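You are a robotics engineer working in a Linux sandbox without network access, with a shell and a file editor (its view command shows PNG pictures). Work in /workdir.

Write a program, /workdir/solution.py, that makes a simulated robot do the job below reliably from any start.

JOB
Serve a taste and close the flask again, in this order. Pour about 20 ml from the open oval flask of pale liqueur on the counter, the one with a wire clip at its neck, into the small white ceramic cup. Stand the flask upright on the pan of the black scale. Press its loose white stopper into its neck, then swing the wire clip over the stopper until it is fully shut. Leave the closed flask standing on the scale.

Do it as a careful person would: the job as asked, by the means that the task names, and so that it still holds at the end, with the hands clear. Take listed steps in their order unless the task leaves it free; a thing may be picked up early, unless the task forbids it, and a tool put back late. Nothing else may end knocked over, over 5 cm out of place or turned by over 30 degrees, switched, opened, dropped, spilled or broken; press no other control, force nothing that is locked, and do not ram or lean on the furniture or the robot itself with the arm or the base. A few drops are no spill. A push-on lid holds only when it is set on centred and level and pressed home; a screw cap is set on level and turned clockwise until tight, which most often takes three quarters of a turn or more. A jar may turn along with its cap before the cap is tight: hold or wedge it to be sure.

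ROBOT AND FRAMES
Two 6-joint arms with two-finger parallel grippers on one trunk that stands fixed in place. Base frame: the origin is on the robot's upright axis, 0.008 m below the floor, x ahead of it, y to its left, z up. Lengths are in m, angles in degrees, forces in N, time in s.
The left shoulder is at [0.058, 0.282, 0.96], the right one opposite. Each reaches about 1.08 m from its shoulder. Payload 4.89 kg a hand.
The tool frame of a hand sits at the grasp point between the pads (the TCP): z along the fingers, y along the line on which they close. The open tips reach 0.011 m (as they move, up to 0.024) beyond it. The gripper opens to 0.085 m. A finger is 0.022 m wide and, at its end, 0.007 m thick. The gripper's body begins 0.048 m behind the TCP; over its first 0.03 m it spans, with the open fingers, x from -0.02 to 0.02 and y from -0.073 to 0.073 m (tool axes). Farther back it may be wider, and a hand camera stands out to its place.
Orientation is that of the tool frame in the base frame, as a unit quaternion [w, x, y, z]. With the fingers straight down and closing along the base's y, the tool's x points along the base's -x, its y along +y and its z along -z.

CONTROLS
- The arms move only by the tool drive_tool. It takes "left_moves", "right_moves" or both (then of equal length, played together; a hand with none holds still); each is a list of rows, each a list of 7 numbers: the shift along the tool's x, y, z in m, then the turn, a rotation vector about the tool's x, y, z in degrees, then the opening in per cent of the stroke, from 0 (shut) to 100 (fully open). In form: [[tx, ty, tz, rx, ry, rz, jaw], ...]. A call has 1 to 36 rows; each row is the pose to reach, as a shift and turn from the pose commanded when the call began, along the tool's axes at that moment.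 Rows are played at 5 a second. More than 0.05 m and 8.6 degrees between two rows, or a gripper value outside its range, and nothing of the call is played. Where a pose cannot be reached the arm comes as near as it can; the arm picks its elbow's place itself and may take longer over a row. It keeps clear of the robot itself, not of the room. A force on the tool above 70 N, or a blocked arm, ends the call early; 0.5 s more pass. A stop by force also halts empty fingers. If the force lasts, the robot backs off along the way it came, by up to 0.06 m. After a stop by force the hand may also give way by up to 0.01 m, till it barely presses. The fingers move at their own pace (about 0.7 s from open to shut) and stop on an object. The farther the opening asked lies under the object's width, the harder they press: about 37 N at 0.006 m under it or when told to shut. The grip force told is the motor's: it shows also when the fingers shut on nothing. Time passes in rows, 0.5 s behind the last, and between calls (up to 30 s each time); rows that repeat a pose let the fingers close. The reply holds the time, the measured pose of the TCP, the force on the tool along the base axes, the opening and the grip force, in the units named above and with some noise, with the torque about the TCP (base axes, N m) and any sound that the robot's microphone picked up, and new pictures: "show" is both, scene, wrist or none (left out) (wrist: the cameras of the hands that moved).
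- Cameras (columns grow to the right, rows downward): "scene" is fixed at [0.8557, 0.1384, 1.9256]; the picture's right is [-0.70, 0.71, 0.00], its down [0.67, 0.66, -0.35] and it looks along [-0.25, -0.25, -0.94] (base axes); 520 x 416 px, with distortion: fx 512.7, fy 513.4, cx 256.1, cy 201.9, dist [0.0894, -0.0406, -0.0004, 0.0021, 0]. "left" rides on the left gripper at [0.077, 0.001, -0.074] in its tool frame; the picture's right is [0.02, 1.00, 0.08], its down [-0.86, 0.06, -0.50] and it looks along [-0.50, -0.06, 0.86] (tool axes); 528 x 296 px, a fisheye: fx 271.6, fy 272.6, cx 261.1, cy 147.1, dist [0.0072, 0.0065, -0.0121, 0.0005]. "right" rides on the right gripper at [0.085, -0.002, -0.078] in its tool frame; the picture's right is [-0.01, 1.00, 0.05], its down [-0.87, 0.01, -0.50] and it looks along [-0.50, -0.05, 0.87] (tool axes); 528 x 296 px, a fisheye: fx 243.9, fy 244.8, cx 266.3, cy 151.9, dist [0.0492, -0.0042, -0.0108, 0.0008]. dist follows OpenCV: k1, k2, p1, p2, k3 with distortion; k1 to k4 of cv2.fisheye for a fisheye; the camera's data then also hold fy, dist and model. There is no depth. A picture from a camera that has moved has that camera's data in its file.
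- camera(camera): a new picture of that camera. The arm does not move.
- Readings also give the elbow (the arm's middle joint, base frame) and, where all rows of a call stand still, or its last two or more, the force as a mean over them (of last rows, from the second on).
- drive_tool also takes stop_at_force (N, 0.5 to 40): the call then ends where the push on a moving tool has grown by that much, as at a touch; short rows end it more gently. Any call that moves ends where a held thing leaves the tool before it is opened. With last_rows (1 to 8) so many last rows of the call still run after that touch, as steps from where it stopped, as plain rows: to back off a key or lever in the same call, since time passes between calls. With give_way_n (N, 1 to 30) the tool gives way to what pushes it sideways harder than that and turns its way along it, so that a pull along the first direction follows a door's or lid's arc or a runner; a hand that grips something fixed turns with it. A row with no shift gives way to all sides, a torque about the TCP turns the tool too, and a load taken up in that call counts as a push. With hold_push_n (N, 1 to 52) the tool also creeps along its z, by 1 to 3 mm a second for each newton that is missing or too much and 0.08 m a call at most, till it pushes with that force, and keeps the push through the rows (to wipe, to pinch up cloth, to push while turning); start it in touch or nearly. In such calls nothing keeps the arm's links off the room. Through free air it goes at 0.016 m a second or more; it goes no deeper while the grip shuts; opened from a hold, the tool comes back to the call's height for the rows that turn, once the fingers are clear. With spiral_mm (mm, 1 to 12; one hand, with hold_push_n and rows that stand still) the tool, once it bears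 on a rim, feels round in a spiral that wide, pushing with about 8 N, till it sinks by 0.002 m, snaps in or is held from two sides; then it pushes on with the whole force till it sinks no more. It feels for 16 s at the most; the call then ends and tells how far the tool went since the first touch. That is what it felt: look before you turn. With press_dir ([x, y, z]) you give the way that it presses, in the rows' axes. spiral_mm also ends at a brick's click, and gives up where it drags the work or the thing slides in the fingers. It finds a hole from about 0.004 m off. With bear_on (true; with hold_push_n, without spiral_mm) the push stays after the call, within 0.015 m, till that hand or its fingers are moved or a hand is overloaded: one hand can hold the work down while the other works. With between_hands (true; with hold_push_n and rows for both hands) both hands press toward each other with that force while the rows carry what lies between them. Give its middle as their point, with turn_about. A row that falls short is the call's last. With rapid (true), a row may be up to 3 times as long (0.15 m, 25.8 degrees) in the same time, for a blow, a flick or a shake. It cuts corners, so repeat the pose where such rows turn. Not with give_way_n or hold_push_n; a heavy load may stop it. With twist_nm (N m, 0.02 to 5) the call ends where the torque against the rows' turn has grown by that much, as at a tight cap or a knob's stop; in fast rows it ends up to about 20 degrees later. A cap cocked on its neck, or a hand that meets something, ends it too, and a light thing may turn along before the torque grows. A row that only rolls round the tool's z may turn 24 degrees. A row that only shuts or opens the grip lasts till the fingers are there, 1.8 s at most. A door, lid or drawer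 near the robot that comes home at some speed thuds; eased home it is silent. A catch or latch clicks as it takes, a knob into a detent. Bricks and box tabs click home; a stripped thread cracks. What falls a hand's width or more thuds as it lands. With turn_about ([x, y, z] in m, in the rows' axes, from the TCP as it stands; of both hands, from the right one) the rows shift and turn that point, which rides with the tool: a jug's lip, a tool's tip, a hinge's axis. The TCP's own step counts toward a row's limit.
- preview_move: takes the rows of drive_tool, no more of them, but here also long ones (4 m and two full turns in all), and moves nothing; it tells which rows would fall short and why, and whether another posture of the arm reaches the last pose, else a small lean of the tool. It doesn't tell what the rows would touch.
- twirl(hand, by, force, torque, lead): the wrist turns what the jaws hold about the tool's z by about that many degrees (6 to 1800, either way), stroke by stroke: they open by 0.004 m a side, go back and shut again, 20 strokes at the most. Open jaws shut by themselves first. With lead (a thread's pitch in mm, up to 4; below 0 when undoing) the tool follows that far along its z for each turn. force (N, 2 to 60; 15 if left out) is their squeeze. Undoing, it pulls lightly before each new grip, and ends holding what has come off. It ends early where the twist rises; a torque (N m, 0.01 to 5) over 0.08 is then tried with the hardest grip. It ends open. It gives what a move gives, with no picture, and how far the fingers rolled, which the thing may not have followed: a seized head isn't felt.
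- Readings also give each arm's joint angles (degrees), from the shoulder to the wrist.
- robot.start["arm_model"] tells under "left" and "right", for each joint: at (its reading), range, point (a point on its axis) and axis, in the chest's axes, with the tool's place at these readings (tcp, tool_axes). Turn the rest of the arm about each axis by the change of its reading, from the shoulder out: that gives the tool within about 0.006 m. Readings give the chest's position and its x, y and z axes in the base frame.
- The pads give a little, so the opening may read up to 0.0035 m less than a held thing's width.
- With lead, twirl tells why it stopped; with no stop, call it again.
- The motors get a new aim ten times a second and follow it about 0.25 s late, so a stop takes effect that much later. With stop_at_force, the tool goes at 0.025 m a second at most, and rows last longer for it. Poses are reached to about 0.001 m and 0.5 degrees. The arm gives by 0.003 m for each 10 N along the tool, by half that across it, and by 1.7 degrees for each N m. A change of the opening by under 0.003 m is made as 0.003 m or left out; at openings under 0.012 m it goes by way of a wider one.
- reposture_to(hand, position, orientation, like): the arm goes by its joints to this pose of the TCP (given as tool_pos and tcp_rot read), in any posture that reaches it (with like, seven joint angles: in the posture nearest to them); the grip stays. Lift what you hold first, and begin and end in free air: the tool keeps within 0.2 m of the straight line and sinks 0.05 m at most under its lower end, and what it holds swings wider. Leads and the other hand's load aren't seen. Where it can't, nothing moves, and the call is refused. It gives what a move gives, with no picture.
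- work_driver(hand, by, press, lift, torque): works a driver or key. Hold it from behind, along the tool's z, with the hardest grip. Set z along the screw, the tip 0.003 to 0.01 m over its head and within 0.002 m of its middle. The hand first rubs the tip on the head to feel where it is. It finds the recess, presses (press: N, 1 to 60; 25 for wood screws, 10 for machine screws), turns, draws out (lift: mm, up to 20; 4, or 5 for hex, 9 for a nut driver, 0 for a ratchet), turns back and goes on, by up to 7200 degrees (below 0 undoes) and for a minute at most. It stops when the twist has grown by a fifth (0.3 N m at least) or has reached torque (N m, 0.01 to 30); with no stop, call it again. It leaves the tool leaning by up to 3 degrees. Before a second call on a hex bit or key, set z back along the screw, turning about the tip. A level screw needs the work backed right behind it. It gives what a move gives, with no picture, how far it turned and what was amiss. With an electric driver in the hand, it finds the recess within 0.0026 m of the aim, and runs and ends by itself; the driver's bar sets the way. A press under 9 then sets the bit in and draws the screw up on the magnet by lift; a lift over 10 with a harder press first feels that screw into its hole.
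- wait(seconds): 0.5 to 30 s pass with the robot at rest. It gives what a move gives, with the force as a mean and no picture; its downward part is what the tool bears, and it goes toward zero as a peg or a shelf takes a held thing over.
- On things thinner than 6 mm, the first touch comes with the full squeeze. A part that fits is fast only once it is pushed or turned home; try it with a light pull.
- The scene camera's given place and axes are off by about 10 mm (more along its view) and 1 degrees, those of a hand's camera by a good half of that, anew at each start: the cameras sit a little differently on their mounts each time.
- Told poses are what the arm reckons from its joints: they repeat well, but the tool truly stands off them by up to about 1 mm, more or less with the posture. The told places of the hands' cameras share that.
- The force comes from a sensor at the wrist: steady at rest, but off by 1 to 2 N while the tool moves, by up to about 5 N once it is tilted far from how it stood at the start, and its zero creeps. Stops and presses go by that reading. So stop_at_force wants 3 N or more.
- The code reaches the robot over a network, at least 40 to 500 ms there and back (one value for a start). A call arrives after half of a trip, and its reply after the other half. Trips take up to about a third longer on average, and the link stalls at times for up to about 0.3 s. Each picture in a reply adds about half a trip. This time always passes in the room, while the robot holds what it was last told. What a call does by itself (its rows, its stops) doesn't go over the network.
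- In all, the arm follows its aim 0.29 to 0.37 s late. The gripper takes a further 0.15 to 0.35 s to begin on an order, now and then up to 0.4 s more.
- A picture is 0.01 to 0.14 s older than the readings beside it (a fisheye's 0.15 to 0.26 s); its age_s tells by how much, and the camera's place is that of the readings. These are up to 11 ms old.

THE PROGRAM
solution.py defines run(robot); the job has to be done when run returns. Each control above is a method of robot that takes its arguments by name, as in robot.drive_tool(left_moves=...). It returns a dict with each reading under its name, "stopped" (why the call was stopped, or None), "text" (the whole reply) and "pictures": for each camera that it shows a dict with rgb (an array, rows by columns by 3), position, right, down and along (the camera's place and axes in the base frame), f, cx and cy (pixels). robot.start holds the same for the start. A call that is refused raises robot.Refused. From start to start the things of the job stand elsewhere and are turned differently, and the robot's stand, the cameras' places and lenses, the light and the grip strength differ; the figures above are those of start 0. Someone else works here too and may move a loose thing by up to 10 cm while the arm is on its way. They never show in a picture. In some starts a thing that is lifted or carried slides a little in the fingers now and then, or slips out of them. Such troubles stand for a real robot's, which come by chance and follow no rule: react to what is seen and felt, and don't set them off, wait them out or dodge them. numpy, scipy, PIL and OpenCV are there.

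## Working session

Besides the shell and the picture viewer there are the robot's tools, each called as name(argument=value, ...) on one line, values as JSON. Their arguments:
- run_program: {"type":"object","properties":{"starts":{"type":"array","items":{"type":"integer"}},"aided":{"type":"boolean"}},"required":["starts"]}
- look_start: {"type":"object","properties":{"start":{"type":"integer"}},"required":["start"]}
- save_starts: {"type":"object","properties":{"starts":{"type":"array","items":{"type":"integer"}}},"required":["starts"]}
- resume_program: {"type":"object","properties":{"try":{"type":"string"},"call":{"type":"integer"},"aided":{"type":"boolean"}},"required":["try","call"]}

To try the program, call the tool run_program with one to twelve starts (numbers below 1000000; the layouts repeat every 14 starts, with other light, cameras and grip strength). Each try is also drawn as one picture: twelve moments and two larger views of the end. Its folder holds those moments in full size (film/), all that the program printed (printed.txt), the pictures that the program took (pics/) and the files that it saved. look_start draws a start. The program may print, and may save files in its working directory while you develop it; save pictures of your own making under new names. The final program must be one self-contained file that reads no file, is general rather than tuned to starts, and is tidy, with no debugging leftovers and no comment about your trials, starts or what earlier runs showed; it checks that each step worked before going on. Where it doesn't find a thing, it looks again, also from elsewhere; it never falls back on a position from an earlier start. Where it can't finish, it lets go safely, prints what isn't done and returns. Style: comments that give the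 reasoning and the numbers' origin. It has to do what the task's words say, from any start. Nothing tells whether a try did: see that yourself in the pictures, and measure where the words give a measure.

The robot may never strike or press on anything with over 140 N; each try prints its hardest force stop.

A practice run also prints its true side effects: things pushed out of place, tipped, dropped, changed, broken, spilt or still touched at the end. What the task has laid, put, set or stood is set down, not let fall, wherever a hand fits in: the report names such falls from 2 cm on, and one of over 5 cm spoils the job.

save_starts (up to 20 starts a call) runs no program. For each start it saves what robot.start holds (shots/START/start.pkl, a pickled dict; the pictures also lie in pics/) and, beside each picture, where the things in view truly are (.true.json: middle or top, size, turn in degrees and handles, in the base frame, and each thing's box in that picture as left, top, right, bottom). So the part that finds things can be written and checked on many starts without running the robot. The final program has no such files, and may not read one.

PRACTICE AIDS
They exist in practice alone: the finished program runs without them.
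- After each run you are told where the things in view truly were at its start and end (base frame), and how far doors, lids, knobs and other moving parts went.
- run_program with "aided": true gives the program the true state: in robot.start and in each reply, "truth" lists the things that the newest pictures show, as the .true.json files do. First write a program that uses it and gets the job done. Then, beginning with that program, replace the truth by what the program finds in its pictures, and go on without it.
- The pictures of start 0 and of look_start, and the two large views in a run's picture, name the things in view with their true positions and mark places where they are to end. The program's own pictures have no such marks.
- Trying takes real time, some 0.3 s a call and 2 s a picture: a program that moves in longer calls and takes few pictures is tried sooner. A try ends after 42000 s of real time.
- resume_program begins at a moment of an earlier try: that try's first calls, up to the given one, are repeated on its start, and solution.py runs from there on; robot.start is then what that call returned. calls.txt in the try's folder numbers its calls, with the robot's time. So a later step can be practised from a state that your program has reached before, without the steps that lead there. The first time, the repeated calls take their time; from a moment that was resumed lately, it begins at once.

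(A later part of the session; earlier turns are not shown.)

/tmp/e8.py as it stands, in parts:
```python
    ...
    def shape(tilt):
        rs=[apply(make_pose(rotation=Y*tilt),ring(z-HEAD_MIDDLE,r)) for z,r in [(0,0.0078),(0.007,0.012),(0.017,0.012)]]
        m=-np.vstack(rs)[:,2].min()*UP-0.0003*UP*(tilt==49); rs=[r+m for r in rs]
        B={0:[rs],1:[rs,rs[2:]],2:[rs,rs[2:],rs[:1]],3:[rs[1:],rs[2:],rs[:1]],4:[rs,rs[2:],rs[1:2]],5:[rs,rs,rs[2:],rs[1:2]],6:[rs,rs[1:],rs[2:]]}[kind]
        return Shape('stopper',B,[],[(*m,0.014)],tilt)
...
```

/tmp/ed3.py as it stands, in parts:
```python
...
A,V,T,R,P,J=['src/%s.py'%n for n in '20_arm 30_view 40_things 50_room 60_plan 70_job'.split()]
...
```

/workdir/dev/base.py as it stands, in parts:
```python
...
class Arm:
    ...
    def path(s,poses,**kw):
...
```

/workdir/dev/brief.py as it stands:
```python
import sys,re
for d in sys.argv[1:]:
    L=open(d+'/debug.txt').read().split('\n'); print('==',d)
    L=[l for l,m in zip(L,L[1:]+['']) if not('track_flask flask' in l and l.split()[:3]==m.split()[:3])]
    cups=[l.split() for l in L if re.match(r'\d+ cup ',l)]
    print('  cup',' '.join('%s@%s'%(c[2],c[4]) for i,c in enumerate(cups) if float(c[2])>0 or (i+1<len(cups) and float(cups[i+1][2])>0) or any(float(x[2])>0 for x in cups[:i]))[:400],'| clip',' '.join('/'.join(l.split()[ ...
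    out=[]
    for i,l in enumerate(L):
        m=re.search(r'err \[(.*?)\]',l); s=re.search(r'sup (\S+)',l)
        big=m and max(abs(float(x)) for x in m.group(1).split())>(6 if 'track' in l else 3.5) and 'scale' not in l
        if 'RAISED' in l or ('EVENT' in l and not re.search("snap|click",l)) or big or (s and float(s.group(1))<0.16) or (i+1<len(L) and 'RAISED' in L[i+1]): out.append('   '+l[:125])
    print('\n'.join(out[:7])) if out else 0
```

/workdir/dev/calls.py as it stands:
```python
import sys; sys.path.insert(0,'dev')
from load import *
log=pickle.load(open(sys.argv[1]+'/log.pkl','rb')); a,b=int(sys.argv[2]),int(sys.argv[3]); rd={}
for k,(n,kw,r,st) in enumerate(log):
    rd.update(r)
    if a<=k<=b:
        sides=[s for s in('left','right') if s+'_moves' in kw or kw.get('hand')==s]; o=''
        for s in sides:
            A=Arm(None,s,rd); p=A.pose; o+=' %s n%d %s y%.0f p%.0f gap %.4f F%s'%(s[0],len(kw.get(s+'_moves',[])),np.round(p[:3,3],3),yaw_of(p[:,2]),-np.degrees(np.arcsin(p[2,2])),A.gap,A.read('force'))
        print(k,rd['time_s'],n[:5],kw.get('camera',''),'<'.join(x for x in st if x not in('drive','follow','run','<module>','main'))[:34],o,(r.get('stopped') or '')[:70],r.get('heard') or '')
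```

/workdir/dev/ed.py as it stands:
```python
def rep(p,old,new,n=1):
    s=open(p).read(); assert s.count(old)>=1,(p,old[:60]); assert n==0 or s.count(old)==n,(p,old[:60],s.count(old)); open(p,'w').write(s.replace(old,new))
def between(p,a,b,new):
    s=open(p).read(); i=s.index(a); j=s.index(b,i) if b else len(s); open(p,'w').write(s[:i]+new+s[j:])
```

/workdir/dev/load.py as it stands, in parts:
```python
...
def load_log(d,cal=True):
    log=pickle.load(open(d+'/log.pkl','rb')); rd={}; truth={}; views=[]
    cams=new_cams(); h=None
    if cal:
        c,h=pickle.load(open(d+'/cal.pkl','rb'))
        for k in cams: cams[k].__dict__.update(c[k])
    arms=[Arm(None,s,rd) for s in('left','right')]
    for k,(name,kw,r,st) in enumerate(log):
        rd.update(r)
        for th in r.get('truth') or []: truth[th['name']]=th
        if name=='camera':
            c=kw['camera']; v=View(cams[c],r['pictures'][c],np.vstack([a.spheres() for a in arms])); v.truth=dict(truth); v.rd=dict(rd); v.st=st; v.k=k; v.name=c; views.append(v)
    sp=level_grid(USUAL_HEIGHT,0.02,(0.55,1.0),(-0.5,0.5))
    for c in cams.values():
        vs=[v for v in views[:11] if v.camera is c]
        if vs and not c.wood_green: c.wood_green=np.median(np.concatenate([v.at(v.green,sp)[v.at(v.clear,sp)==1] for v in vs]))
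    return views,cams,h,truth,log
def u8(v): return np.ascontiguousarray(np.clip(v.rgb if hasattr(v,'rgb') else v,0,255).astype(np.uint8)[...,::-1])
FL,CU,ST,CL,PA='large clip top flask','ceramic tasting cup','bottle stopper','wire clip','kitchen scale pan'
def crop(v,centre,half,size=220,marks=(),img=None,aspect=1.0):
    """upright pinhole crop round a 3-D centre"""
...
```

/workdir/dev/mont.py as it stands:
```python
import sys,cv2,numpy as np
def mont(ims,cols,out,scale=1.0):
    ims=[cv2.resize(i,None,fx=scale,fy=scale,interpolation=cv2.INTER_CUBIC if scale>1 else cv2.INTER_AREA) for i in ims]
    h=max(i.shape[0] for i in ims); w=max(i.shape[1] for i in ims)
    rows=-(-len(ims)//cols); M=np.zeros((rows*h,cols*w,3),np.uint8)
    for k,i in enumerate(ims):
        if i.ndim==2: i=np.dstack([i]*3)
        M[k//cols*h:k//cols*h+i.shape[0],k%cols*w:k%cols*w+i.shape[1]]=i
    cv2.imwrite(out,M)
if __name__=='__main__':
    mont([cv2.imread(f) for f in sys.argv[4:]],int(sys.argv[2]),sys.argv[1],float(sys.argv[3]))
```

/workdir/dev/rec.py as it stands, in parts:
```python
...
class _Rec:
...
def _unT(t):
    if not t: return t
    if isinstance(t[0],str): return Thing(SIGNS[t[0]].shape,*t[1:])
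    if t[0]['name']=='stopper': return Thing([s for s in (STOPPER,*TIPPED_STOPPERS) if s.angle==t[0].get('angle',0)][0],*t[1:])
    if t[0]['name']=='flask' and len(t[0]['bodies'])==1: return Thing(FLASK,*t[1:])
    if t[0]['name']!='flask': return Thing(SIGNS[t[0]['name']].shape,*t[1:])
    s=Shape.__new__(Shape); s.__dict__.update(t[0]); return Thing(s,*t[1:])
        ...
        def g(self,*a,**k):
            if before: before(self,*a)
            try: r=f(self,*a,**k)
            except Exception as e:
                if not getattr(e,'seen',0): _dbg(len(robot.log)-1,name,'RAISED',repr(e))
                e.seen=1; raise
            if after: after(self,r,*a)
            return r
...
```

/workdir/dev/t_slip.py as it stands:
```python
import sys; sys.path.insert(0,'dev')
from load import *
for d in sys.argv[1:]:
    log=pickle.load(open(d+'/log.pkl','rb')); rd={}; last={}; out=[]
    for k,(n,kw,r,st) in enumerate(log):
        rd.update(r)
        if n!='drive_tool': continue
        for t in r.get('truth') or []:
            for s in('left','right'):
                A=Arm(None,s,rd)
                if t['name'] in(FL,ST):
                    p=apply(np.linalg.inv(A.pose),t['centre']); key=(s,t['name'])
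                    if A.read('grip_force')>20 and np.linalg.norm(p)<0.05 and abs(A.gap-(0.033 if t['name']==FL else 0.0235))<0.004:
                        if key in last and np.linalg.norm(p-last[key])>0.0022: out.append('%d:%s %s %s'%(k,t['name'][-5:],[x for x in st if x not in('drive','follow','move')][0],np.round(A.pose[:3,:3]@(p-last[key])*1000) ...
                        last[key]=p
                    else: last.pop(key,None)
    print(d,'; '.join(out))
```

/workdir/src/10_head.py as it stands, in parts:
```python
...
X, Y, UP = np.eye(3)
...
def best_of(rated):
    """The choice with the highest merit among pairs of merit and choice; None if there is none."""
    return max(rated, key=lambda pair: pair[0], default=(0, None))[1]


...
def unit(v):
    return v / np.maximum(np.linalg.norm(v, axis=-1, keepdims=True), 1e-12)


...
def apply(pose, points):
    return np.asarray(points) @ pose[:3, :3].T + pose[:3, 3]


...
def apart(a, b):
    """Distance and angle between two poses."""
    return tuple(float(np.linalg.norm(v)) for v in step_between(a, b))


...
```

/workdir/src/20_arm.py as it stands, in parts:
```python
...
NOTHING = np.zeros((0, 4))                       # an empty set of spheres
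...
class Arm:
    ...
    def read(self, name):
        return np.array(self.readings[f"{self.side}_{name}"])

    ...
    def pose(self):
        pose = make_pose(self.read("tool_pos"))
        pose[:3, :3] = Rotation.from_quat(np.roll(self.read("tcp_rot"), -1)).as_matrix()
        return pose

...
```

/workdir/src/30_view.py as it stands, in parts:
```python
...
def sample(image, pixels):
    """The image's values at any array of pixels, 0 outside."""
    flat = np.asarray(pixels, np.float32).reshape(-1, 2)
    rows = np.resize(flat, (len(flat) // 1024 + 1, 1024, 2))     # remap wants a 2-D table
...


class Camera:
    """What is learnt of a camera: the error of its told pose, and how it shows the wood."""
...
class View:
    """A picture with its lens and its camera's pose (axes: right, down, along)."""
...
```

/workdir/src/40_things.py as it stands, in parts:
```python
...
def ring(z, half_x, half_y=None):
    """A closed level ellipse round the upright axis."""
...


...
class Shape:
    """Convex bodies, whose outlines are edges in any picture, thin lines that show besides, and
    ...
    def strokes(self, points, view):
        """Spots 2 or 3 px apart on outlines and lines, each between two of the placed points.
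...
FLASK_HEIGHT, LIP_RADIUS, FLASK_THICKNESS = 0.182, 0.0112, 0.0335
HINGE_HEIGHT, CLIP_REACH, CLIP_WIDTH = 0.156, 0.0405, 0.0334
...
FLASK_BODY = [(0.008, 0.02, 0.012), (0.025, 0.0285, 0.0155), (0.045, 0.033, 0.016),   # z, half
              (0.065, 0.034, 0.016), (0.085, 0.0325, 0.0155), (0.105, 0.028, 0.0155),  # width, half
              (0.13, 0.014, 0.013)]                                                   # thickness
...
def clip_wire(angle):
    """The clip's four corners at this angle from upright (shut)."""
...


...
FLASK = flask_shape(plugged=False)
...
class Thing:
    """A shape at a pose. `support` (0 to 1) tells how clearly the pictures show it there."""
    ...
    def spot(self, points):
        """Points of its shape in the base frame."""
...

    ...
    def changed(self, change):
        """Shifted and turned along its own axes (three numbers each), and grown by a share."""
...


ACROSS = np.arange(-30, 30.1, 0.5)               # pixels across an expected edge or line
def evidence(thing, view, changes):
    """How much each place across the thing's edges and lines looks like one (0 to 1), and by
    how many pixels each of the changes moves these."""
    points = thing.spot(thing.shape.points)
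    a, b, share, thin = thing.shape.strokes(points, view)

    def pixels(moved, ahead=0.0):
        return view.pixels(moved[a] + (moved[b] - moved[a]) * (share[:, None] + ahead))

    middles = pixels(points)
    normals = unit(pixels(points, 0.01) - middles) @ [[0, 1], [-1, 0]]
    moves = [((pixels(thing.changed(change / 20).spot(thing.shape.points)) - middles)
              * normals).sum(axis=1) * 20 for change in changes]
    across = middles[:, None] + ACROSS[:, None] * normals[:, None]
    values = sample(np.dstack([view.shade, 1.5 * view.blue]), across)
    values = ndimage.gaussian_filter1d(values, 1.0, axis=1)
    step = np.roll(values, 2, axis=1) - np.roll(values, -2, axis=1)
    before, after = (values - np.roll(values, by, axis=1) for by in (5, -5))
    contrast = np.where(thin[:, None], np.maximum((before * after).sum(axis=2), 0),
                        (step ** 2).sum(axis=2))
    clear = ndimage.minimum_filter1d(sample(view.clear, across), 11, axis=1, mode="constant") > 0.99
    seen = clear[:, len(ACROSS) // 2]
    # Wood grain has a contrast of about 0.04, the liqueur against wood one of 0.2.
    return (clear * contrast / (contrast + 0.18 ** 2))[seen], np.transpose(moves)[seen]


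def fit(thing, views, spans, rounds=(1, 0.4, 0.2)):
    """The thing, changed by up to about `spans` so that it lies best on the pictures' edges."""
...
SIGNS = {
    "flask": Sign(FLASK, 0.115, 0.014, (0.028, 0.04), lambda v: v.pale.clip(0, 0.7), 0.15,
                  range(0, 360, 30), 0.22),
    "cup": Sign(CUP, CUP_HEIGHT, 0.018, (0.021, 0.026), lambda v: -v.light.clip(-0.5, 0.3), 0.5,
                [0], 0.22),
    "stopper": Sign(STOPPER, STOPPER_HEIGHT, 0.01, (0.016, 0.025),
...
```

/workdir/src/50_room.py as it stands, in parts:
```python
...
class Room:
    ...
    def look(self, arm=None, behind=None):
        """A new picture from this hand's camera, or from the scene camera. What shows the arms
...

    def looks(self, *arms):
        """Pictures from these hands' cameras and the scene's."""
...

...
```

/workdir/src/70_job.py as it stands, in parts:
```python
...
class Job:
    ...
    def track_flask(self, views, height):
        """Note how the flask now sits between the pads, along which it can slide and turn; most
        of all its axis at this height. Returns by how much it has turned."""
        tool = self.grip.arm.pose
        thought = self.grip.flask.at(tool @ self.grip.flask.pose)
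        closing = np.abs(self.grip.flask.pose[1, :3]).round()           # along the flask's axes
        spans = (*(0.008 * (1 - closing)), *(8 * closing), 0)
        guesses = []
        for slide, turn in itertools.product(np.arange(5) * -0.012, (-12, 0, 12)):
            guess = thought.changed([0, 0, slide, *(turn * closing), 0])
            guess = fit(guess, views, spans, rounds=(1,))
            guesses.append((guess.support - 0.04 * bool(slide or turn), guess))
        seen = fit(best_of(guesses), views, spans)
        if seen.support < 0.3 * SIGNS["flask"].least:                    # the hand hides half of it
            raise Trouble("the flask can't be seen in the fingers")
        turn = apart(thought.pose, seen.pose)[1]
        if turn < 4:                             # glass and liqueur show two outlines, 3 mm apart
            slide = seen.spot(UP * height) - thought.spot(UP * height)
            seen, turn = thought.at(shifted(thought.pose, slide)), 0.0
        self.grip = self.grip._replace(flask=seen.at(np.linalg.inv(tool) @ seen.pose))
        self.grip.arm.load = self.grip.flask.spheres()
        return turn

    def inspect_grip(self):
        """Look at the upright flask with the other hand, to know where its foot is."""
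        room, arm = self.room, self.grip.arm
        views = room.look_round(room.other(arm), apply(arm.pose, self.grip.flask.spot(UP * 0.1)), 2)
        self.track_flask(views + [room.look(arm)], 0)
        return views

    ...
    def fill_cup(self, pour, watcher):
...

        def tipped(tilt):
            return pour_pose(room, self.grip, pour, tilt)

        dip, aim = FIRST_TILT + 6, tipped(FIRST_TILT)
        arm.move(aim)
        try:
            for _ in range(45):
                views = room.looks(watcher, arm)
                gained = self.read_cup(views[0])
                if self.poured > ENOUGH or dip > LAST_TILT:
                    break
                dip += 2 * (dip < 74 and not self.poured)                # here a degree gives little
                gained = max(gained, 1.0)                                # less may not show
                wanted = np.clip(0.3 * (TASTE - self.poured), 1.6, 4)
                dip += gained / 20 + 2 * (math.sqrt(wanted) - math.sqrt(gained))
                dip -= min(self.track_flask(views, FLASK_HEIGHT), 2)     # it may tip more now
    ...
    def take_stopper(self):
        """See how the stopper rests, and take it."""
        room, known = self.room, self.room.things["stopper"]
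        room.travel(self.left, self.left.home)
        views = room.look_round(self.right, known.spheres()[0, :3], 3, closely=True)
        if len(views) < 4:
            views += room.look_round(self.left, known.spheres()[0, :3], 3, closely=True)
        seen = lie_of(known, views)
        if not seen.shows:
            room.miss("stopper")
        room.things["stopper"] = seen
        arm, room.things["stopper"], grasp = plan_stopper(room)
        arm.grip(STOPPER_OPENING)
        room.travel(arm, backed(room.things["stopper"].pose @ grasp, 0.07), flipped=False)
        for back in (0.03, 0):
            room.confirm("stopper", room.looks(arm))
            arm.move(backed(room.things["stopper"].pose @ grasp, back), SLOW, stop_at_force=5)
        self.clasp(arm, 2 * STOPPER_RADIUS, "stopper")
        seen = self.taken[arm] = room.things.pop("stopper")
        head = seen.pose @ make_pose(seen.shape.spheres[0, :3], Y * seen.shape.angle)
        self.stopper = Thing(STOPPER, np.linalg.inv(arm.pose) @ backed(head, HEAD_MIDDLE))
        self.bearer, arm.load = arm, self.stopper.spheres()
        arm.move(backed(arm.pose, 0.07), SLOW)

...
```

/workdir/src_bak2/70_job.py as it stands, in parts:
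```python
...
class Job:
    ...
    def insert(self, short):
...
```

```bash
cd /workdir && export OMP_NUM_THREADS=1 && python dev/brief.py runs/031* | cut -c1-330; python dev/t_slip.py runs/031* | cut -c1-200
```

```text
== runs/031_start44
  cup 0.0@80.7 4.3@82.7 6.0@82.6 14.8@83.9 14.8@81.2 15.1@81.8 16.5@82.1 17.4@82.4 19.8@83.0 19.8@0.3 | clip 85/85.0 5/5.6 0/0.0
== runs/031_start49
  cup 0.0@80.4 5.8@82.7 10.4@82.2 11.7@81.5 14.5@82.4 16.2@81.6 17.7@81.7 19.5@82.0 19.2@0.3 | clip 85/85.0 4/5.6 0/0.0
== runs/031_start50
  cup 0.0@68.2 3.2@70.2 0.0@70.8 0.0@70.9 0.0@73.0 0.0@75.2 0.0@76.8 0.0@79.1 0.0@81.2 3.9@83.1 11.7@83.4 14.5@81.4 14.8@80.7 19.8@81.4 17.4@0.3 17.7@0.1 17.7@55.8 17.4@56.5 17.7@57.1 17.4@57.5 17.4@58.2 17.7@59.0 17.7@59.5 17.1@60.0 17.4@60.6 17.7@61.5 17.4@61.9 17.4@62.3 18.0@62.9 17.4@63.5 17.7@64.4 17.4@64.7 18.0@65.5 18.0@6
   44 track_flask flask sup 0.15 moved 0.6 0.2 err [0.3 0.4 1.8] tilt 0.5/0 yaw 0.5
   121 cup 17.4 tilt 0.3
   121 pour RAISED Trouble('the cup holds only about 17 ml')
== runs/031_start51
  cup 0.0@80.5 4.3@82.6 7.0@82.7 11.8@83.4 14.0@82.4 14.5@82.4 16.2@82.9 17.7@83.1 18.9@83.0 20.7@83.4 20.7@0.1 | clip 85/85.0 23/24.4 24/24.4 5/5.6 0/0.0
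   178 plug stopper sup 0.48 moved 6.4 0.0 err [-1.  -0.4 -7.3] tilt 0.3/1
   192 plug RAISED Trouble("the stopper didn't snap in")
   224 plug stopper sup 0.51 moved 6.0 0.0 err [-0.3 -0.9 -6.6] tilt 0.3/1
   268 clip 23 24.4 sup 0.33 err [ 0.1  0.1 -0.7] tilt 0.0/0 yaw -1.8
   268 shut_clip RAISED Trouble("the clip didn't come all the way up")
== runs/031_start52
  cup 0.0@80.7 3.2@82.6 6.3@83.0 9.6@83.9 12.0@84.1 14.2@83.9 16.2@83.8 17.4@83.7 18.9@84.1 20.7@84.2 20.7@0.4 | clip 85/85.0 0/0.0
   105 track_flask flask sup 0.14 moved 1.6 0.7 err [-1.8 -0.2  0.2] tilt 85.3/83
   109 track_flask flask sup 0.15 moved 0.7 0.2 err [ 2.3  0.2 -1. ] tilt 83.2/83
   113 track_flask flask sup 0.15 moved 0.2 0.1 err [ 0.6 -1.6  0.3] tilt 83.5/83
   117 track_flask flask sup 0.14 moved 1.8 0.7 err [ 0.5 -0.3  0.2] tilt 82.5/83
   121 track_flask flask sup 0.14 moved 0.5 0.6 err [-2.4 -0.6  1.2] tilt 85.1/83
   125 track_flask flask sup 0.15 moved 0.3 0.1 err [ 1.9  0.1 -1.4] tilt 83.1/83
   220 plug stopper sup 0.48 moved 6.3 0.0 err [-1.3 -1.7 -5.5] tilt 0.6/0
== runs/031_start53
  cup 0.0@80.4 6.3@82.5 10.7@81.8 13.1@81.1 14.3@80.8 16.5@81.9 16.8@80.9 18.9@81.7 19.8@81.5 19.5@0.3 | clip 85/85.0 5/5.6 0/0.0
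   176 plug stopper sup 0.38 moved 3.3 0.0 err [-1.  -0.  -4.3] tilt 0.1/2
== runs/031_start54
  cup 0.0@82.5 8.3@84.6 10.1@83.3 12.8@84.2 14.5@83.8 15.4@83.8 17.4@84.5 19.5@84.1 19.5@0.4 | clip 85/85.0 5/5.6 0/0.0
== runs/031_start55
  cup 0.0@80.7 5.3@82.6 8.6@82.6 12.0@82.6 14.0@82.3 14.5@82.3 16.8@82.7 18.0@82.6 20.1@82.6 20.1@0.2 | clip 85/85.0 6/5.6 0/0.0
== runs/031_start56
  cup 0.0@80.7 4.3@82.8 9.3@82.9 11.4@82.4 13.6@82.7 15.3@82.5 16.7@82.4 18.2@82.8 19.7@83.1 20.3@0.3 | clip 85/85.0 5/5.6 0/0.0
   62 track_flask flask sup 0.20 moved 0.1 0.0 err [-4.1 -6.8 -5.9] tilt 64.8/64
   66 track_flask flask sup 0.19 moved 0.1 0.0 err [-5.1 -8.9 -6.5] tilt 69.3/68
   70 track_flask flask sup 0.19 moved 0.4 0.2 err [-4.2 -7.1 -4.8] tilt 70.9/70
   74 track_flask flask sup 0.19 moved 0.1 0.0 err [-4.1 -7.4 -4.7] tilt 73.1/72
   78 track_flask flask sup 0.19 moved 0.0 0.0 err [-4.7 -7.8 -3.5] tilt 75.2/74
   82 track_flask flask sup 0.19 moved 1.5 0.4 err [-4.9 -6.5 -3.6] tilt 77.2/76
   86 track_flask flask sup 0.19 moved 0.0 0.0 err [-4.2 -6.9 -3.5] tilt 79.3/78
== runs/031_start57
  cup 0.0@78.6 3.9@80.4 6.8@80.7 10.9@81.4 14.0@80.7 16.5@80.2 17.4@79.7 19.2@80.2 20.1@80.2 20.1@0.3 | clip 85/85.0 7/5.6 0/0.0
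== runs/031_start59
  cup 0.0@80.8 4.6@82.7 10.9@82.9 11.2@81.2 16.0@82.6 17.4@81.1 18.3@81.1 20.4@81.7 19.8@0.2 | clip 85/85.0 6/5.6 0/0.0
== runs/031_start60
  cup 0.0@80.8 5.5@83.0 10.7@82.3 14.0@81.5 16.3@80.6 18.6@80.2 19.5@79.9 19.8@0.3 | clip 85/85.0 5/5.6 0/0.0
   247 EVENT ['plug', 'g'] None stopped in row 4 (right hand): it sank and bears again, or is held from two sides; the commanded
   271 EVENT ['move', 'nudge'] None stopped in row 1 (right hand): the held thing left the tool; the commanded pose is now the m
runs/031_start44 
runs/031_start49 157:flask travel [-1  0 -5]
runs/031_start50 63:flask fill_cup [-4 -3 -1]; 71:flask fill_cup [-3 -2 -1]
runs/031_start51 
runs/031_start52 58:flask fill_cup [-2  3 -1]; 164:flask nudge [ -1   0 -21]
runs/031_start53 45:flask travel [-1  0 -2]; 63:flask fill_cup [-2 -1 -1]; 131:flask travel [-3  1 -6]
runs/031_start54 90:flask fill_cup [-2 -5  1]; 127:flask fill_cup [ 0 -5 -6]
runs/031_start55 
runs/031_start56 55:flask fill_cup [-2 -2 -1]
runs/031_start57 
runs/031_start59 
runs/031_start60 
```

```bash
cd /workdir && export OMP_NUM_THREADS=1 && grep track runs/031_start56/debug.txt | cut -c1-100; cat > dev/t_track2.py <<'EOF'
import sys; sys.path.insert(0,'dev')
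import load
from load import *
exec(open('dev/rec.py').read())
d=sys.argv[1]; KS=[int(x) for x in sys.argv[2:]]
views,cams,h,truth,log=load_log(d); V={v.k:v for v in views}; ims=[]
def pts(t,v):
    p=t.spot(t.shape.points); a,b,s,_=t.shape.strokes(p,v); return p[a]+(p[b]-p[a])*s[:,None]
for who,ks,t,spans,r,sup in pickle.load(open(d+'/fits.pkl','rb')):
    if who=='track_flask' and ks[-1] in KS:
      for k in ks:
        v=V[k]; F=_unT(r); tr=v.truth[FL]
        if np.linalg.norm(v.place-F.spot(UP*0.1))<0.15:
            im=u8(v)
            for x,y in v.pixels(pts(F,v)).round().astype(int): cv2.circle(im,(int(x),int(y)),1,(0,0,255),-1)
            ims.append(cv2.resize(im[:,116:412],(420,420)))
        else: ims.append(crop(v,F.spot(UP*0.12),0.11,420,marks=[(pts(F,v),(0,0,255))]))
print(tr)
mont(ims,3,'pics/m.png')
EOF
python dev/t_track2.py runs/031_start56 58 70
```

```text
44 track_flask flask sup 0.19 moved 0.9 0.4 err [-0.4  0.4 -1.1] tilt 0.4/0 yaw 0.6
54 track_flask flask sup 0.18 moved 0.0 0.0 err [ 0.  -0.6 -1.1] tilt 55.7/56
58 track_flask flask sup 0.21 moved 0.6 0.2 err [-4.3 -5.3 -5.7] tilt 60.7/59
62 track_flask flask sup 0.20 moved 0.1 0.0 err [-4.1 -6.8 -5.9] tilt 64.8/64
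66 track_flask flask sup 0.19 moved 0.1 0.0 err [-5.1 -8.9 -6.5] tilt 69.3/68
70 track_flask flask sup 0.19 moved 0.4 0.2 err [-4.2 -7.1 -4.8] tilt 70.9/70
74 track_flask flask sup 0.19 moved 0.1 0.0 err [-4.1 -7.4 -4.7] tilt 73.1/72
78 track_flask flask sup 0.19 moved 0.0 0.0 err [-4.7 -7.8 -3.5] tilt 75.2/74
82 track_flask flask sup 0.19 moved 1.5 0.4 err [-4.9 -6.5 -3.6] tilt 77.2/76
86 track_flask flask sup 0.19 moved 0.0 0.0 err [-4.2 -6.9 -3.5] tilt 79.3/78
90 track_flask flask sup 0.17 moved 0.0 0.0 err [-4.8 -8.4 -3.6] tilt 81.3/80
94 track_flask flask sup 0.19 moved 1.0 0.2 err [-4.6 -7.3 -3.1] tilt 83.3/82
98 track_flask flask sup 0.19 moved 0.0 0.0 err [-5.1 -7.3 -3.3] tilt 83.3/82
102 track_flask flask sup 0.20 moved 0.2 0.1 err [-5.  -7.5 -3.3] tilt 82.8/81
106 track_flask flask sup 0.20 moved 0.1 0.0 err [-4.8 -6.5 -2.5] tilt 83.1/82
110 track_flask flask sup 0.21 moved 0.6 0.2 err [-4.2 -6.2 -2.2] tilt 82.9/82
114 track_flask flask sup 0.20 moved 0.2 0.0 err [-4.2 -6.9 -3. ] tilt 82.8/82
118 track_flask flask sup 0.19 moved 0.4 0.1 err [-4.2 -6.8 -3.2] tilt 83.2/82
138 track_flask flask sup 0.20 moved 1.7 0.8 err [  3.7  -2.3 -13.2] tilt 3.0/2 yaw 0.6
{'name': 'large clip top flask', 'centre': [0.568, 0.119, 0.928], 'size': [0.071, 0.034, 0.182], 'yaw': -40.0, 'tilt': 70, 'foot_top_z': [0.868, 0.988]}
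```

View /workdir/pics/m.png

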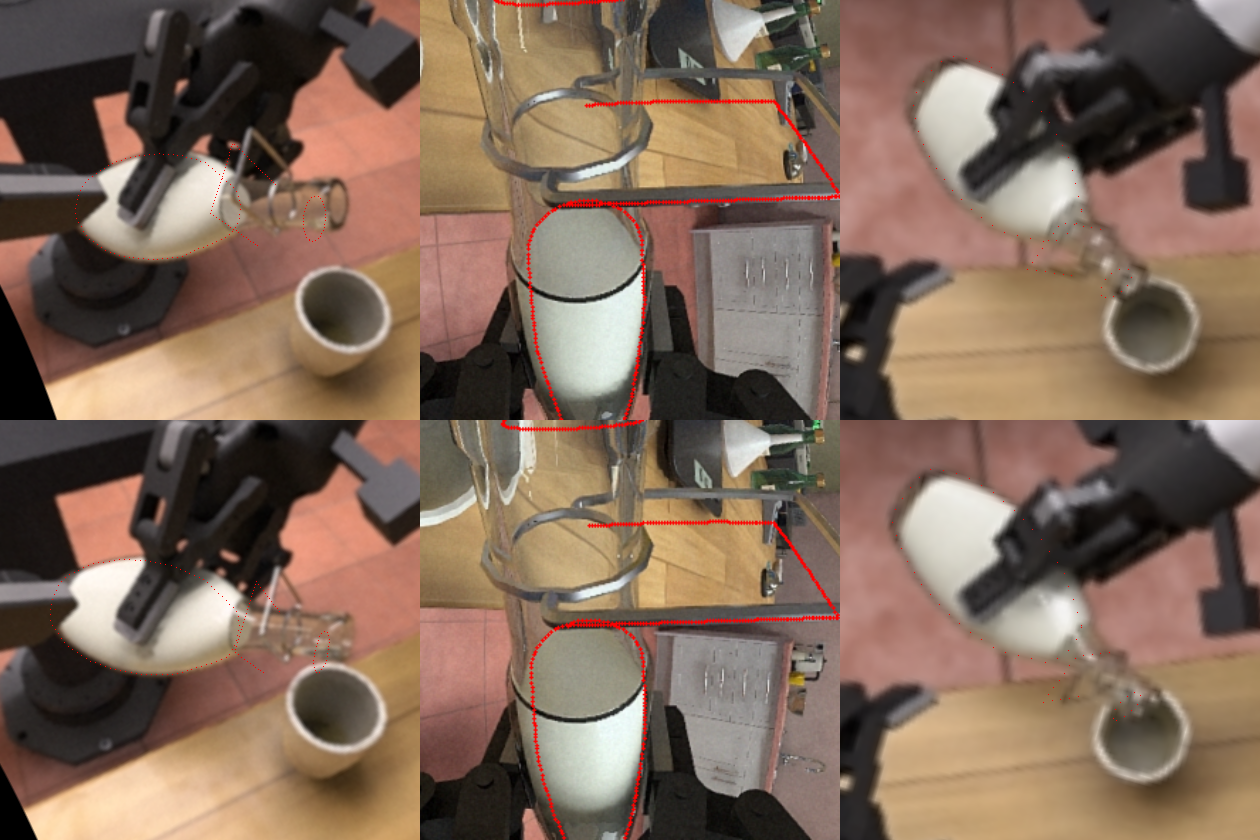

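```bash
cd /workdir && export OMP_NUM_THREADS=1 && cat > dev/mk_track.py <<'EOF'
import sys; sys.path.insert(0,'dev')
import load
from load import *
exec(open('dev/rec.py').read())
out=[]
for d in sys.argv[1:]:
    views,cams,h,truth,log=load_log(d); V={v.k:v for v in views}; n=0
    for who,ks,t,spans,r,sup in pickle.load(open(d+'/fits.pkl','rb')):
        if who!='track_flask' or spans[1]: continue
        pour='fill_cup' in V[ks[-1]].st; n+=pour
        if pour and n%4!=2: continue
        if n>24 and pour: continue
        T={}
        for k in ks:
            for th in log[k][2].get('truth') or []: T[th['name']]=th
        if FL not in T or CL not in T: continue
        F=_unT(r); F.size=1.0
        def res(x):
            G=F.changed([x[0],0,x[1],0,x[2]*500,0,0])
            return np.r_[G.spot(UP*0.091)-T[FL]['centre'],G.spot([0,-0.026,0.1585])-T[CL]['centre'],(math.degrees(math.acos(min(1,G.pose[2,2])))-T[FL]['tilt'])*0.0005]*1000
        s=least_squares(res,np.zeros(3),x_scale=0.001); G=F.changed([s.x[0],0,s.x[1],0,s.x[2]*500,0,0])
        out.append(dict(d=d,pour=pour,true=G.pose,size=_unT(r).size,res=np.abs(s.fun).max(),views=[dict(cam=V[k].camera.__dict__,pic=log[k][2]['pictures'][V[k].name],clear=V[k].clear.astype(np.uint8),name=V[k].name,k=k) for k in ks]))
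print(len(out),sum(o['pour'] for o in out),np.round([o['res'] for o in out],1)); pickle.dump(out,open('/tmp/track.pkl','wb'))
EOF
python dev/mk_track.py runs/031*
cat > dev/trk.py <<'EOF'
import sys; sys.path.insert(0,'dev')
import load
from load import *
def cases():
    for c in pickle.load(open('/tmp/track.pkl','rb')):
        vs=[]
        for s in c['views']:
            cam=Camera((1,1)); cam.__dict__.update(s['cam']); v=View(cam,s['pic'],NOTHING); v.clear=s['clear'].astype(np.float32); v.name=s['name']; v.k=s['k']; vs.append(v)
        c['views']=vs; c['own']=[v for v in vs if np.linalg.norm(v.place-apply(c['true'],UP*0.1))<0.15][0]; yield c
def pts(t,v):
    p=t.spot(t.shape.points); a,b,s,_=t.shape.strokes(p,v); return p[a]+(p[b]-p[a])*s[:,None]
EOF
cat > /tmp/v1.py <<'EOF'
import sys; sys.path.insert(0,'dev')
from trk import *
ims=[]
for i,c in enumerate(cases()):
    if i%9: continue
    v=c['own']; F=Thing(FLASK,c['true']); im=u8(v)
    for P,col in((pts(F,v),(0,0,255)),(F.spot(ring(0.1595,0.0125)),(255,0,0))):
        for x,y in v.pixels(P).round().astype(int): cv2.circle(im,(int(x),int(y)),1,col,-1)
    ims.append(im[:,60:470])
mont(ims[:9],3,'pics/m.png')
EOF
python /tmp/v1.py
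```

```text
87 53 [0.3 0.5 0.6 0.3 0.5 0.6 0.6 0.4 0.6 0.6 0.3 0.8 1.4 0.9 0.7 0.4 0.5 0.4 0.3 0.4 0.2 0.3 0.2 0.6 1.1 0.9 1.1 0.6 0.3 0.5 0.4 0.3 0.4 0.5 0.6 0.4 0.3 0.3 1.3 0.3 1.1 0.2
 0.8 0.5 0.2 0.2 1.  0.8 0.6 0.2 0.5 0.5 0.9 0.3 0.5 0.6 0.5 0.4 0.4 0.4 0.9 0.6 0.8 0.5 0.5 0.3 0.8 0.8 1.1 1.  0.3 0.6 1.5 0.9 1.2 1.4 0.4 0.6 0.6 0.6 0.6 0.8 0.3 0.4
 0.5 0.4 0.2]
```

View /workdir/pics/m.png

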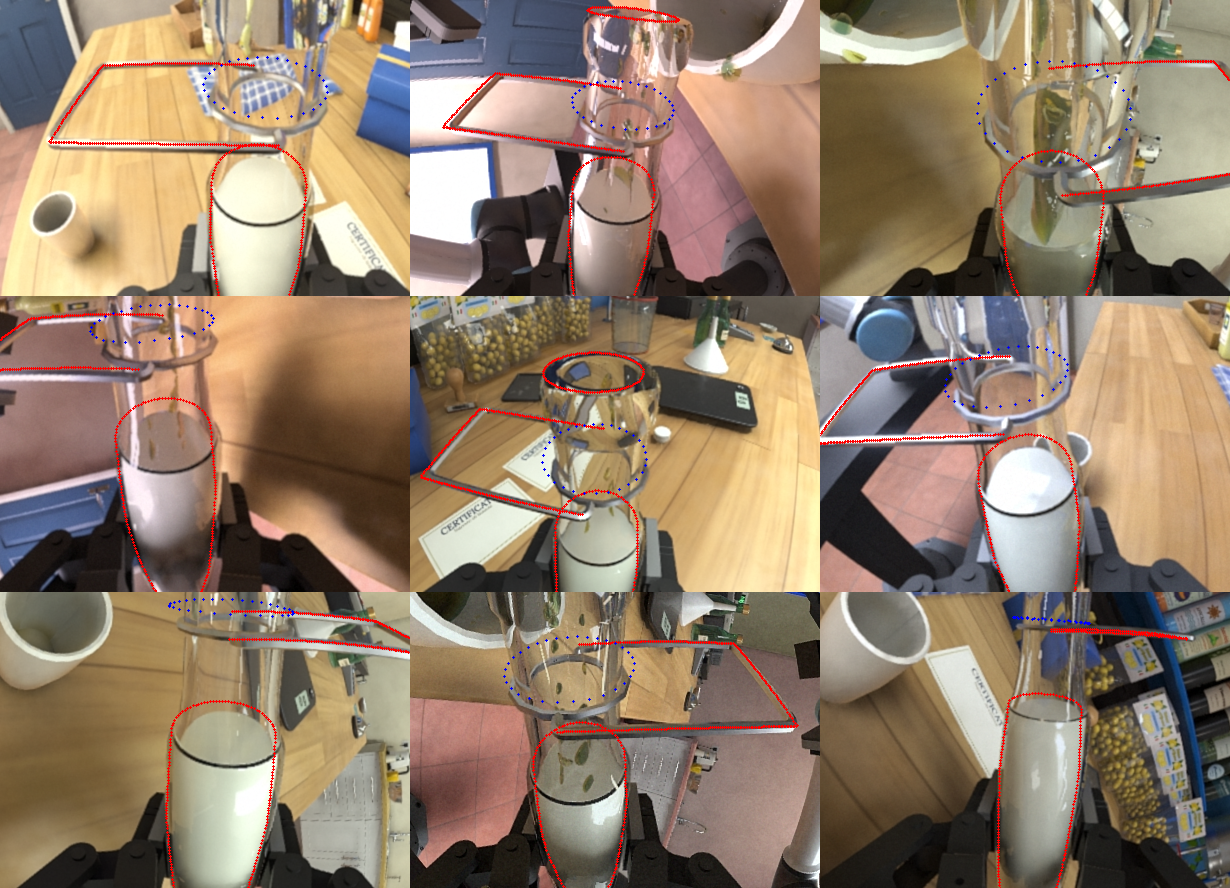

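```bash
cd /workdir && export OMP_NUM_THREADS=1 && cat > /tmp/b1.py <<'EOF'
import sys; sys.path.insert(0,'dev')
import trk
from trk import *
def mk_ev(Z):
    def evidence(thing, view, changes):
        points = thing.spot(thing.shape.points)
        a, b, share, thin = thing.shape.strokes(points, view)
        def pixels(moved, ahead=0.0):
            return view.pixels(moved[a] + (moved[b] - moved[a]) * (share[:, None] + ahead))
        middles = pixels(points)
        zoom=np.maximum(1,Z/np.linalg.norm(points[a]-view.place,axis=1))
        normals = unit(pixels(points, 0.01) - middles) @ [[0, 1], [-1, 0]]
        moves = [((pixels(thing.changed(change / 20).spot(thing.shape.points)) - middles)* normals).sum(axis=1) * 20/zoom for change in changes]
        across = middles[:, None] + ACROSS[:, None] * (normals*zoom[:,None])[:, None]
        values = sample(np.dstack([view.shade, 1.5 * view.blue]), across)
        values = ndimage.gaussian_filter1d(values, 1.0, axis=1)
        step = np.roll(values, 2, axis=1) - np.roll(values, -2, axis=1)
        before, after = (values - np.roll(values, by, axis=1) for by in (5, -5))
        contrast = np.where(thin[:, None], np.maximum((before * after).sum(axis=2), 0),(step ** 2).sum(axis=2))
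        clear = ndimage.minimum_filter1d(sample(view.clear, across), 11, axis=1, mode="constant") > 0.99
        seen = clear[:, len(ACROSS) // 2]
        return (clear * contrast / (contrast + 0.18 ** 2))[seen], np.transpose(moves)[seen]
    return evidence
def shape(opt):
    bodies=[[ring(*row) for row in FLASK_BODY]]; lines=[clip_wire(85),ring(FLASK_HEIGHT - 0.001, LIP_RADIUS - 0.0015)]
    if 'c' in opt: lines.append(ring(HINGE_HEIGHT,0.0115))
    if 'n' in opt: bodies.append([ring(0.135,0.0105),ring(0.181,0.011)])
    return Shape('flask',bodies,lines,FLASK.spheres,85)
def track(thought,views):
    closing=np.array([0,1,0.]); spans = (*(0.008 * (1 - closing)), *(8 * closing), 0); guesses = []
    for slide, turn in itertools.product(np.arange(5) * -0.012, (-12, 0, 12)):
        guess = thought.changed([0, 0, slide, *(turn * closing), 0])
        guess = fit(guess, views, spans, rounds=(1,))
        guesses.append((guess.support - 0.04 * bool(slide or turn), guess))
    return fit(best_of(guesses), views, spans),[g for _,g in guesses]
C=list(cases())
for spec in sys.argv[1:]:
    opt,Z=spec.split(':'); load.evidence=mk_ev(float(Z)); S=shape(opt); rng=np.random.default_rng(1); R={0:[],1:[]}; t0=time.time()
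    for i,c in enumerate(C):
        if not c['pour'] and i%2: continue
        T=Thing(S,c['true'],1.0); H=UP*(0.182 if c['pour'] else 0)
        vs=c['views']
        if c['pour'] and 'W' in opt: vs=vs[:1]
        if c['pour'] and 'X' in opt: vs=vs[:2]
        if 'Y' in opt: vs=[v for v in vs if v is not c['own']]
        th=T.changed([rng.uniform(-.006,.006),0,rng.uniform(-.004,.008 if c['pour'] else 0.035),0,rng.uniform(-5,5),0,0]); F,G=track(th,vs)
        e=np.linalg.norm(F.spot(H)-T.spot(H))*1000; best=fit(T,vs,(.002,0,.002,0,1.5,0,0),rounds=(1,)).support
        wrong=max([g.support for g in G if np.linalg.norm(g.spot(H)-T.spot(H))>0.007])
        R[c['pour']].append((e,apart(F.pose,T.pose)[1],best-wrong,F.support))
    for k in(1,0):
        v=np.array(R[k]); print(spec,'pour' if k else 'upri',len(v),'err med %.1f 90%% %.1f >5: %d | turn 90%% %.1f max %.1f| gap min %.3f 10%% %.3f med %.3f | sup min %.2f med %.2f  t %.0f'%(np.median(v[:,0]),np.percentile(v[:,0],90),(v[:,0]>5).sum(),np.percentile(v[:,1],90),v[:,1].max(),v[:,2].min(),np.percentile(v[:,2],10),np.median(v[:,2]),v[:,3].min(),np.median(v[:,3]),time.time()-t0),flush=True)
EOF
(python /tmp/b1.py :0 W:0 c:0 cn:0.15 > /tmp/o1 &  python /tmp/b1.py c:0.15 :0.15 cX:0.15 cY:0 > /tmp/o2; wait); cat /tmp/o1 /tmp/o2
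```

```text
:0 pour 53 err med 1.7 90% 3.5 >5: 0 | turn 90% 1.5 max 2.6| gap min 0.042 10% 0.056 med 0.094 | sup min 0.14 med 0.23  t 30
:0 upri 18 err med 2.1 90% 9.1 >5: 4 | turn 90% 2.0 max 5.3| gap min 0.038 10% 0.053 med 0.107 | sup min 0.11 med 0.25  t 30
W:0 pour 53 err med 1.6 90% 14.6 >5: 7 | turn 90% 6.7 max 25.9| gap min -0.160 10% 0.027 med 0.101 | sup min 0.18 med 0.34  t 13
W:0 upri 18 err med 2.1 90% 9.1 >5: 4 | turn 90% 2.0 max 5.3| gap min 0.038 10% 0.053 med 0.107 | sup min 0.11 med 0.25  t 13
c:0 pour 53 err med 1.7 90% 3.5 >5: 1 | turn 90% 1.6 max 2.6| gap min 0.032 10% 0.042 med 0.073 | sup min 0.12 med 0.19  t 37
c:0 upri 18 err med 1.8 90% 6.9 >5: 4 | turn 90% 1.5 max 2.4| gap min 0.026 10% 0.046 med 0.084 | sup min 0.11 med 0.21  t 37
cn:0.15 pour 53 err med 1.4 90% 2.6 >5: 1 | turn 90% 1.9 max 2.6| gap min 0.007 10% 0.055 med 0.100 | sup min 0.15 med 0.22  t 46
cn:0.15 upri 18 err med 1.4 90% 3.5 >5: 1 | turn 90% 1.4 max 3.0| gap min 0.063 10% 0.065 med 0.111 | sup min 0.20 med 0.26  t 46
c:0.15 pour 53 err med 1.5 90% 3.0 >5: 1 | turn 90% 1.6 max 7.5| gap min -0.007 10% 0.056 med 0.122 | sup min 0.17 med 0.26  t 37
c:0.15 upri 18 err med 1.4 90% 3.2 >5: 0 | turn 90% 1.2 max 2.0| gap min 0.067 10% 0.086 med 0.120 | sup min 0.22 med 0.28  t 37
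:0.15 pour 53 err med 1.5 90% 3.4 >5: 2 | turn 90% 1.9 max 14.0| gap min -0.010 10% 0.073 med 0.118 | sup min 0.20 med 0.30  t 27
:0.15 upri 18 err med 1.4 90% 3.1 >5: 1 | turn 90% 1.3 max 2.5| gap min 0.047 10% 0.079 med 0.114 | sup min 0.27 med 0.31  t 27
cX:0.15 pour 53 err med 1.6 90% 5.0 >5: 6 | turn 90% 2.3 max 7.6| gap min -0.029 10% 0.042 med 0.107 | sup min 0.19 med 0.28  t 32
cX:0.15 upri 18 err med 1.4 90% 3.2 >5: 0 | turn 90% 1.2 max 2.0| gap min 0.067 10% 0.086 med 0.120 | sup min 0.22 med 0.28  t 32
cY:0 pour 53 err med 1.2 90% 2.2 >5: 0 | turn 90% 1.1 max 2.2| gap min 0.022 10% 0.072 med 0.114 | sup min 0.17 med 0.28  t 13
cY:0 upri 18 err med 1.0 90% 2.7 >5: 0 | turn 90% 0.9 max 2.1| gap min 0.052 10% 0.085 med 0.129 | sup min 0.19 med 0.31  t 13
```

```bash
cd /workdir && export OMP_NUM_THREADS=1 && sed -i 's/for i,c in enumerate(C):/for i,c in enumerate(C*4):/' /tmp/b1.py && (python /tmp/b1.py Y:0 cY:0 > /tmp/o1 &  python /tmp/b1.py cnY:0 nY:0 > /tmp/o2; wait); cat /tmp/o1 /tmp/o2
```

```text
Y:0 pour 212 err med 1.1 90% 2.3 >5: 1 | turn 90% 1.1 max 2.8| gap min 0.010 10% 0.073 med 0.127 | sup min 0.19 med 0.33  t 46
Y:0 upri 68 err med 1.2 90% 3.2 >5: 1 | turn 90% 1.0 max 7.4| gap min 0.026 10% 0.065 med 0.135 | sup min 0.22 med 0.33  t 46
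cY:0 pour 212 err med 1.1 90% 2.1 >5: 0 | turn 90% 1.0 max 2.3| gap min 0.000 10% 0.064 med 0.111 | sup min 0.17 med 0.28  t 58
cY:0 upri 68 err med 1.2 90% 3.0 >5: 1 | turn 90% 0.9 max 2.4| gap min 0.026 10% 0.072 med 0.129 | sup min 0.19 med 0.29  t 58
cnY:0 pour 212 err med 1.3 90% 2.8 >5: 6 | turn 90% 1.4 max 11.5| gap min -0.010 10% 0.045 med 0.101 | sup min 0.13 med 0.24  t 69
cnY:0 upri 68 err med 1.3 90% 3.3 >5: 2 | turn 90% 1.0 max 2.7| gap min 0.015 10% 0.082 med 0.121 | sup min 0.12 med 0.28  t 69
nY:0 pour 212 err med 1.3 90% 2.5 >5: 6 | turn 90% 1.4 max 2.9| gap min -0.024 10% 0.046 med 0.104 | sup min 0.15 med 0.27  t 54
nY:0 upri 68 err med 1.2 90% 3.2 >5: 1 | turn 90% 1.1 max 3.1| gap min 0.022 10% 0.071 med 0.129 | sup min 0.20 med 0.30  t 54
```

```bash
cd /workdir && export OMP_NUM_THREADS=1 && cat > /tmp/ed2.py <<'EOF'
import sys; sys.path.insert(0,'dev')
from ed import *
J='src/70_job.py'
rep(J,'views = room.looks(watcher, arm)','views = room.looks(watcher)')
rep(J,'self.track_flask(views + [room.look(arm)], 0)','self.track_flask(views, 0)')
rep(J,'''        if seen.support < 0.3 * SIGNS["flask"].least:                    # the hand hides half of it
''','''        if not seen.shows:
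''')
EOF
python /tmp/ed2.py; python dev/calls.py runs/031_start51 177 186 | cut -c1-420; grep -h "plug stopper" runs/028*/debug.txt runs/031*/debug.txt | cut -c1-100; cat > /tmp/v2.py <<'EOF'
import sys; sys.path.insert(0,'dev')
from trk import *
exec(open('dev/rec.py').read())
ims=[]
for d in sys.argv[1:]:
    views,cams,h,truth,log=load_log(d); V={v.k:v for v in views}
    for who,ks,t,spans,r,sup in pickle.load(open(d+'/fits.pkl','rb')):
        if who=='plug':
            v=V[ks[0]]; T,F=_unT(t),_unT(r); ims.append(crop(v,T.spot(UP*0.005),0.035,400,marks=[(pts(T,v),(0,0,255)),(pts(F,v),(255,0,0))]))
mont(ims[:6],3,'pics/m.png')
EOF
python /tmp/v2.py runs/031_start51 runs/031_start52 runs/031_start53 runs/031_start54 runs/031_start55
```

```text
177 405.5 drive  grip<clasp<flask_held<__enter__<pl  l n3 [ 0.835 -0.252  0.977] y-36 p-0 gap 0.0331 F[-3.7  1.3 -5.4]  
178 405.5 camer right look<flask_held<__enter__<plug<suc   
179 408.8 drive  move<press_stopper<plug<succeeds<_  r n9 [ 0.843 -0.263  1.114] y53 p60 gap 0.0230 F[0.4 0.5 0.5]  
180 411.9 drive  move<press_stopper<plug<succeeds<_  r n11 [ 0.843 -0.263  1.096] y53 p60 gap 0.0230 F[1.2 0.3 0.5]  
181 430.3 drive  press_stopper<plug<succeeds<_main  r n4 [ 0.842 -0.263  1.083] y53 p60 gap 0.0230 F[2.7 0.5 8.1]  
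182 447.5 drive  press_stopper<plug<succeeds<_main  r n4 [ 0.842 -0.264  1.082] y54 p59 gap 0.0230 F[2.  2.  6.4]  
183 449.9 drive  move<nudge<plug<succeeds<_main  r n7 [ 0.843 -0.262  1.111] y53 p59 gap 0.0230 F[0.8 0.4 1. ]  
184 451.9 drive  grip<flask_held<__exit__<plug<succ  l n3 [ 0.835 -0.252  0.977] y-36 p-0 gap 0.0382 F[-3.9  1.5 -5.7]  
185 453.9 drive  grip<flask_held<__exit__<plug<succ  l n3 [ 0.835 -0.252  0.977] y-36 p-0 gap 0.0601 F[-3.7  1.8 -5.5]  
186 456.2 drive  move<flask_held<__exit__<plug<succ  l n7 [ 0.77  -0.205  0.977] y-36 p-0 gap 0.0601 F[-3.5  1.3 -5.6]  
335 plug stopper sup 0.47 moved 2.2 0.0 err [-0.8 -0.6 -2.2] tilt 0.3/1
175 plug stopper sup 0.38 moved 1.4 0.0 err [0.  0.2 1.1] tilt 0.4/0
141 plug stopper sup 0.51 moved 3.0 0.0 err [-0.8 -0.7 -2.9] tilt 0.4/0
138 plug stopper sup 0.55 moved 4.0 0.0 err [-0.6  0.1 -4.7] tilt 0.5/1
178 plug stopper sup 0.54 moved 1.5 0.0 err [ 0.  -0.  -1.3] tilt 0.4/0
205 plug stopper sup 0.50 moved 1.4 0.0 err [-0.7 -0.6 -2.1] tilt 0.2/0
361 plug stopper sup 0.47 moved 1.8 0.0 err [-0.4  0.7  2.2] tilt 0.6/0
178 plug stopper sup 0.48 moved 6.4 0.0 err [-1.  -0.4 -7.3] tilt 0.3/1
224 plug stopper sup 0.51 moved 6.0 0.0 err [-0.3 -0.9 -6.6] tilt 0.3/1
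220 plug stopper sup 0.48 moved 6.3 0.0 err [-1.3 -1.7 -5.5] tilt 0.6/0
176 plug stopper sup 0.38 moved 3.3 0.0 err [-1.  -0.  -4.3] tilt 0.1/2
214 plug stopper sup 0.43 moved 4.7 0.0 err [ 0.4  0.5 -2.6] tilt 0.4/1
172 plug stopper sup 0.55 moved 1.3 0.0 err [-0.1 -1.  -1.6] tilt 0.7/1
177 plug stopper sup 0.42 moved 4.3 0.0 err [ 0.5  0.8 -4.7] tilt 0.2/0
167 plug stopper sup 0.39 moved 2.9 0.0 err [ 0.4 -0.6 -2.3] tilt 0.3/0
167 plug stopper sup 0.37 moved 0.1 0.0 err [0.4 0.3 0.1] tilt 0.5/0
244 plug stopper sup 0.59 moved 2.2 0.0 err [ 0.9 -0.6 -2.2] tilt 0.1/0
```

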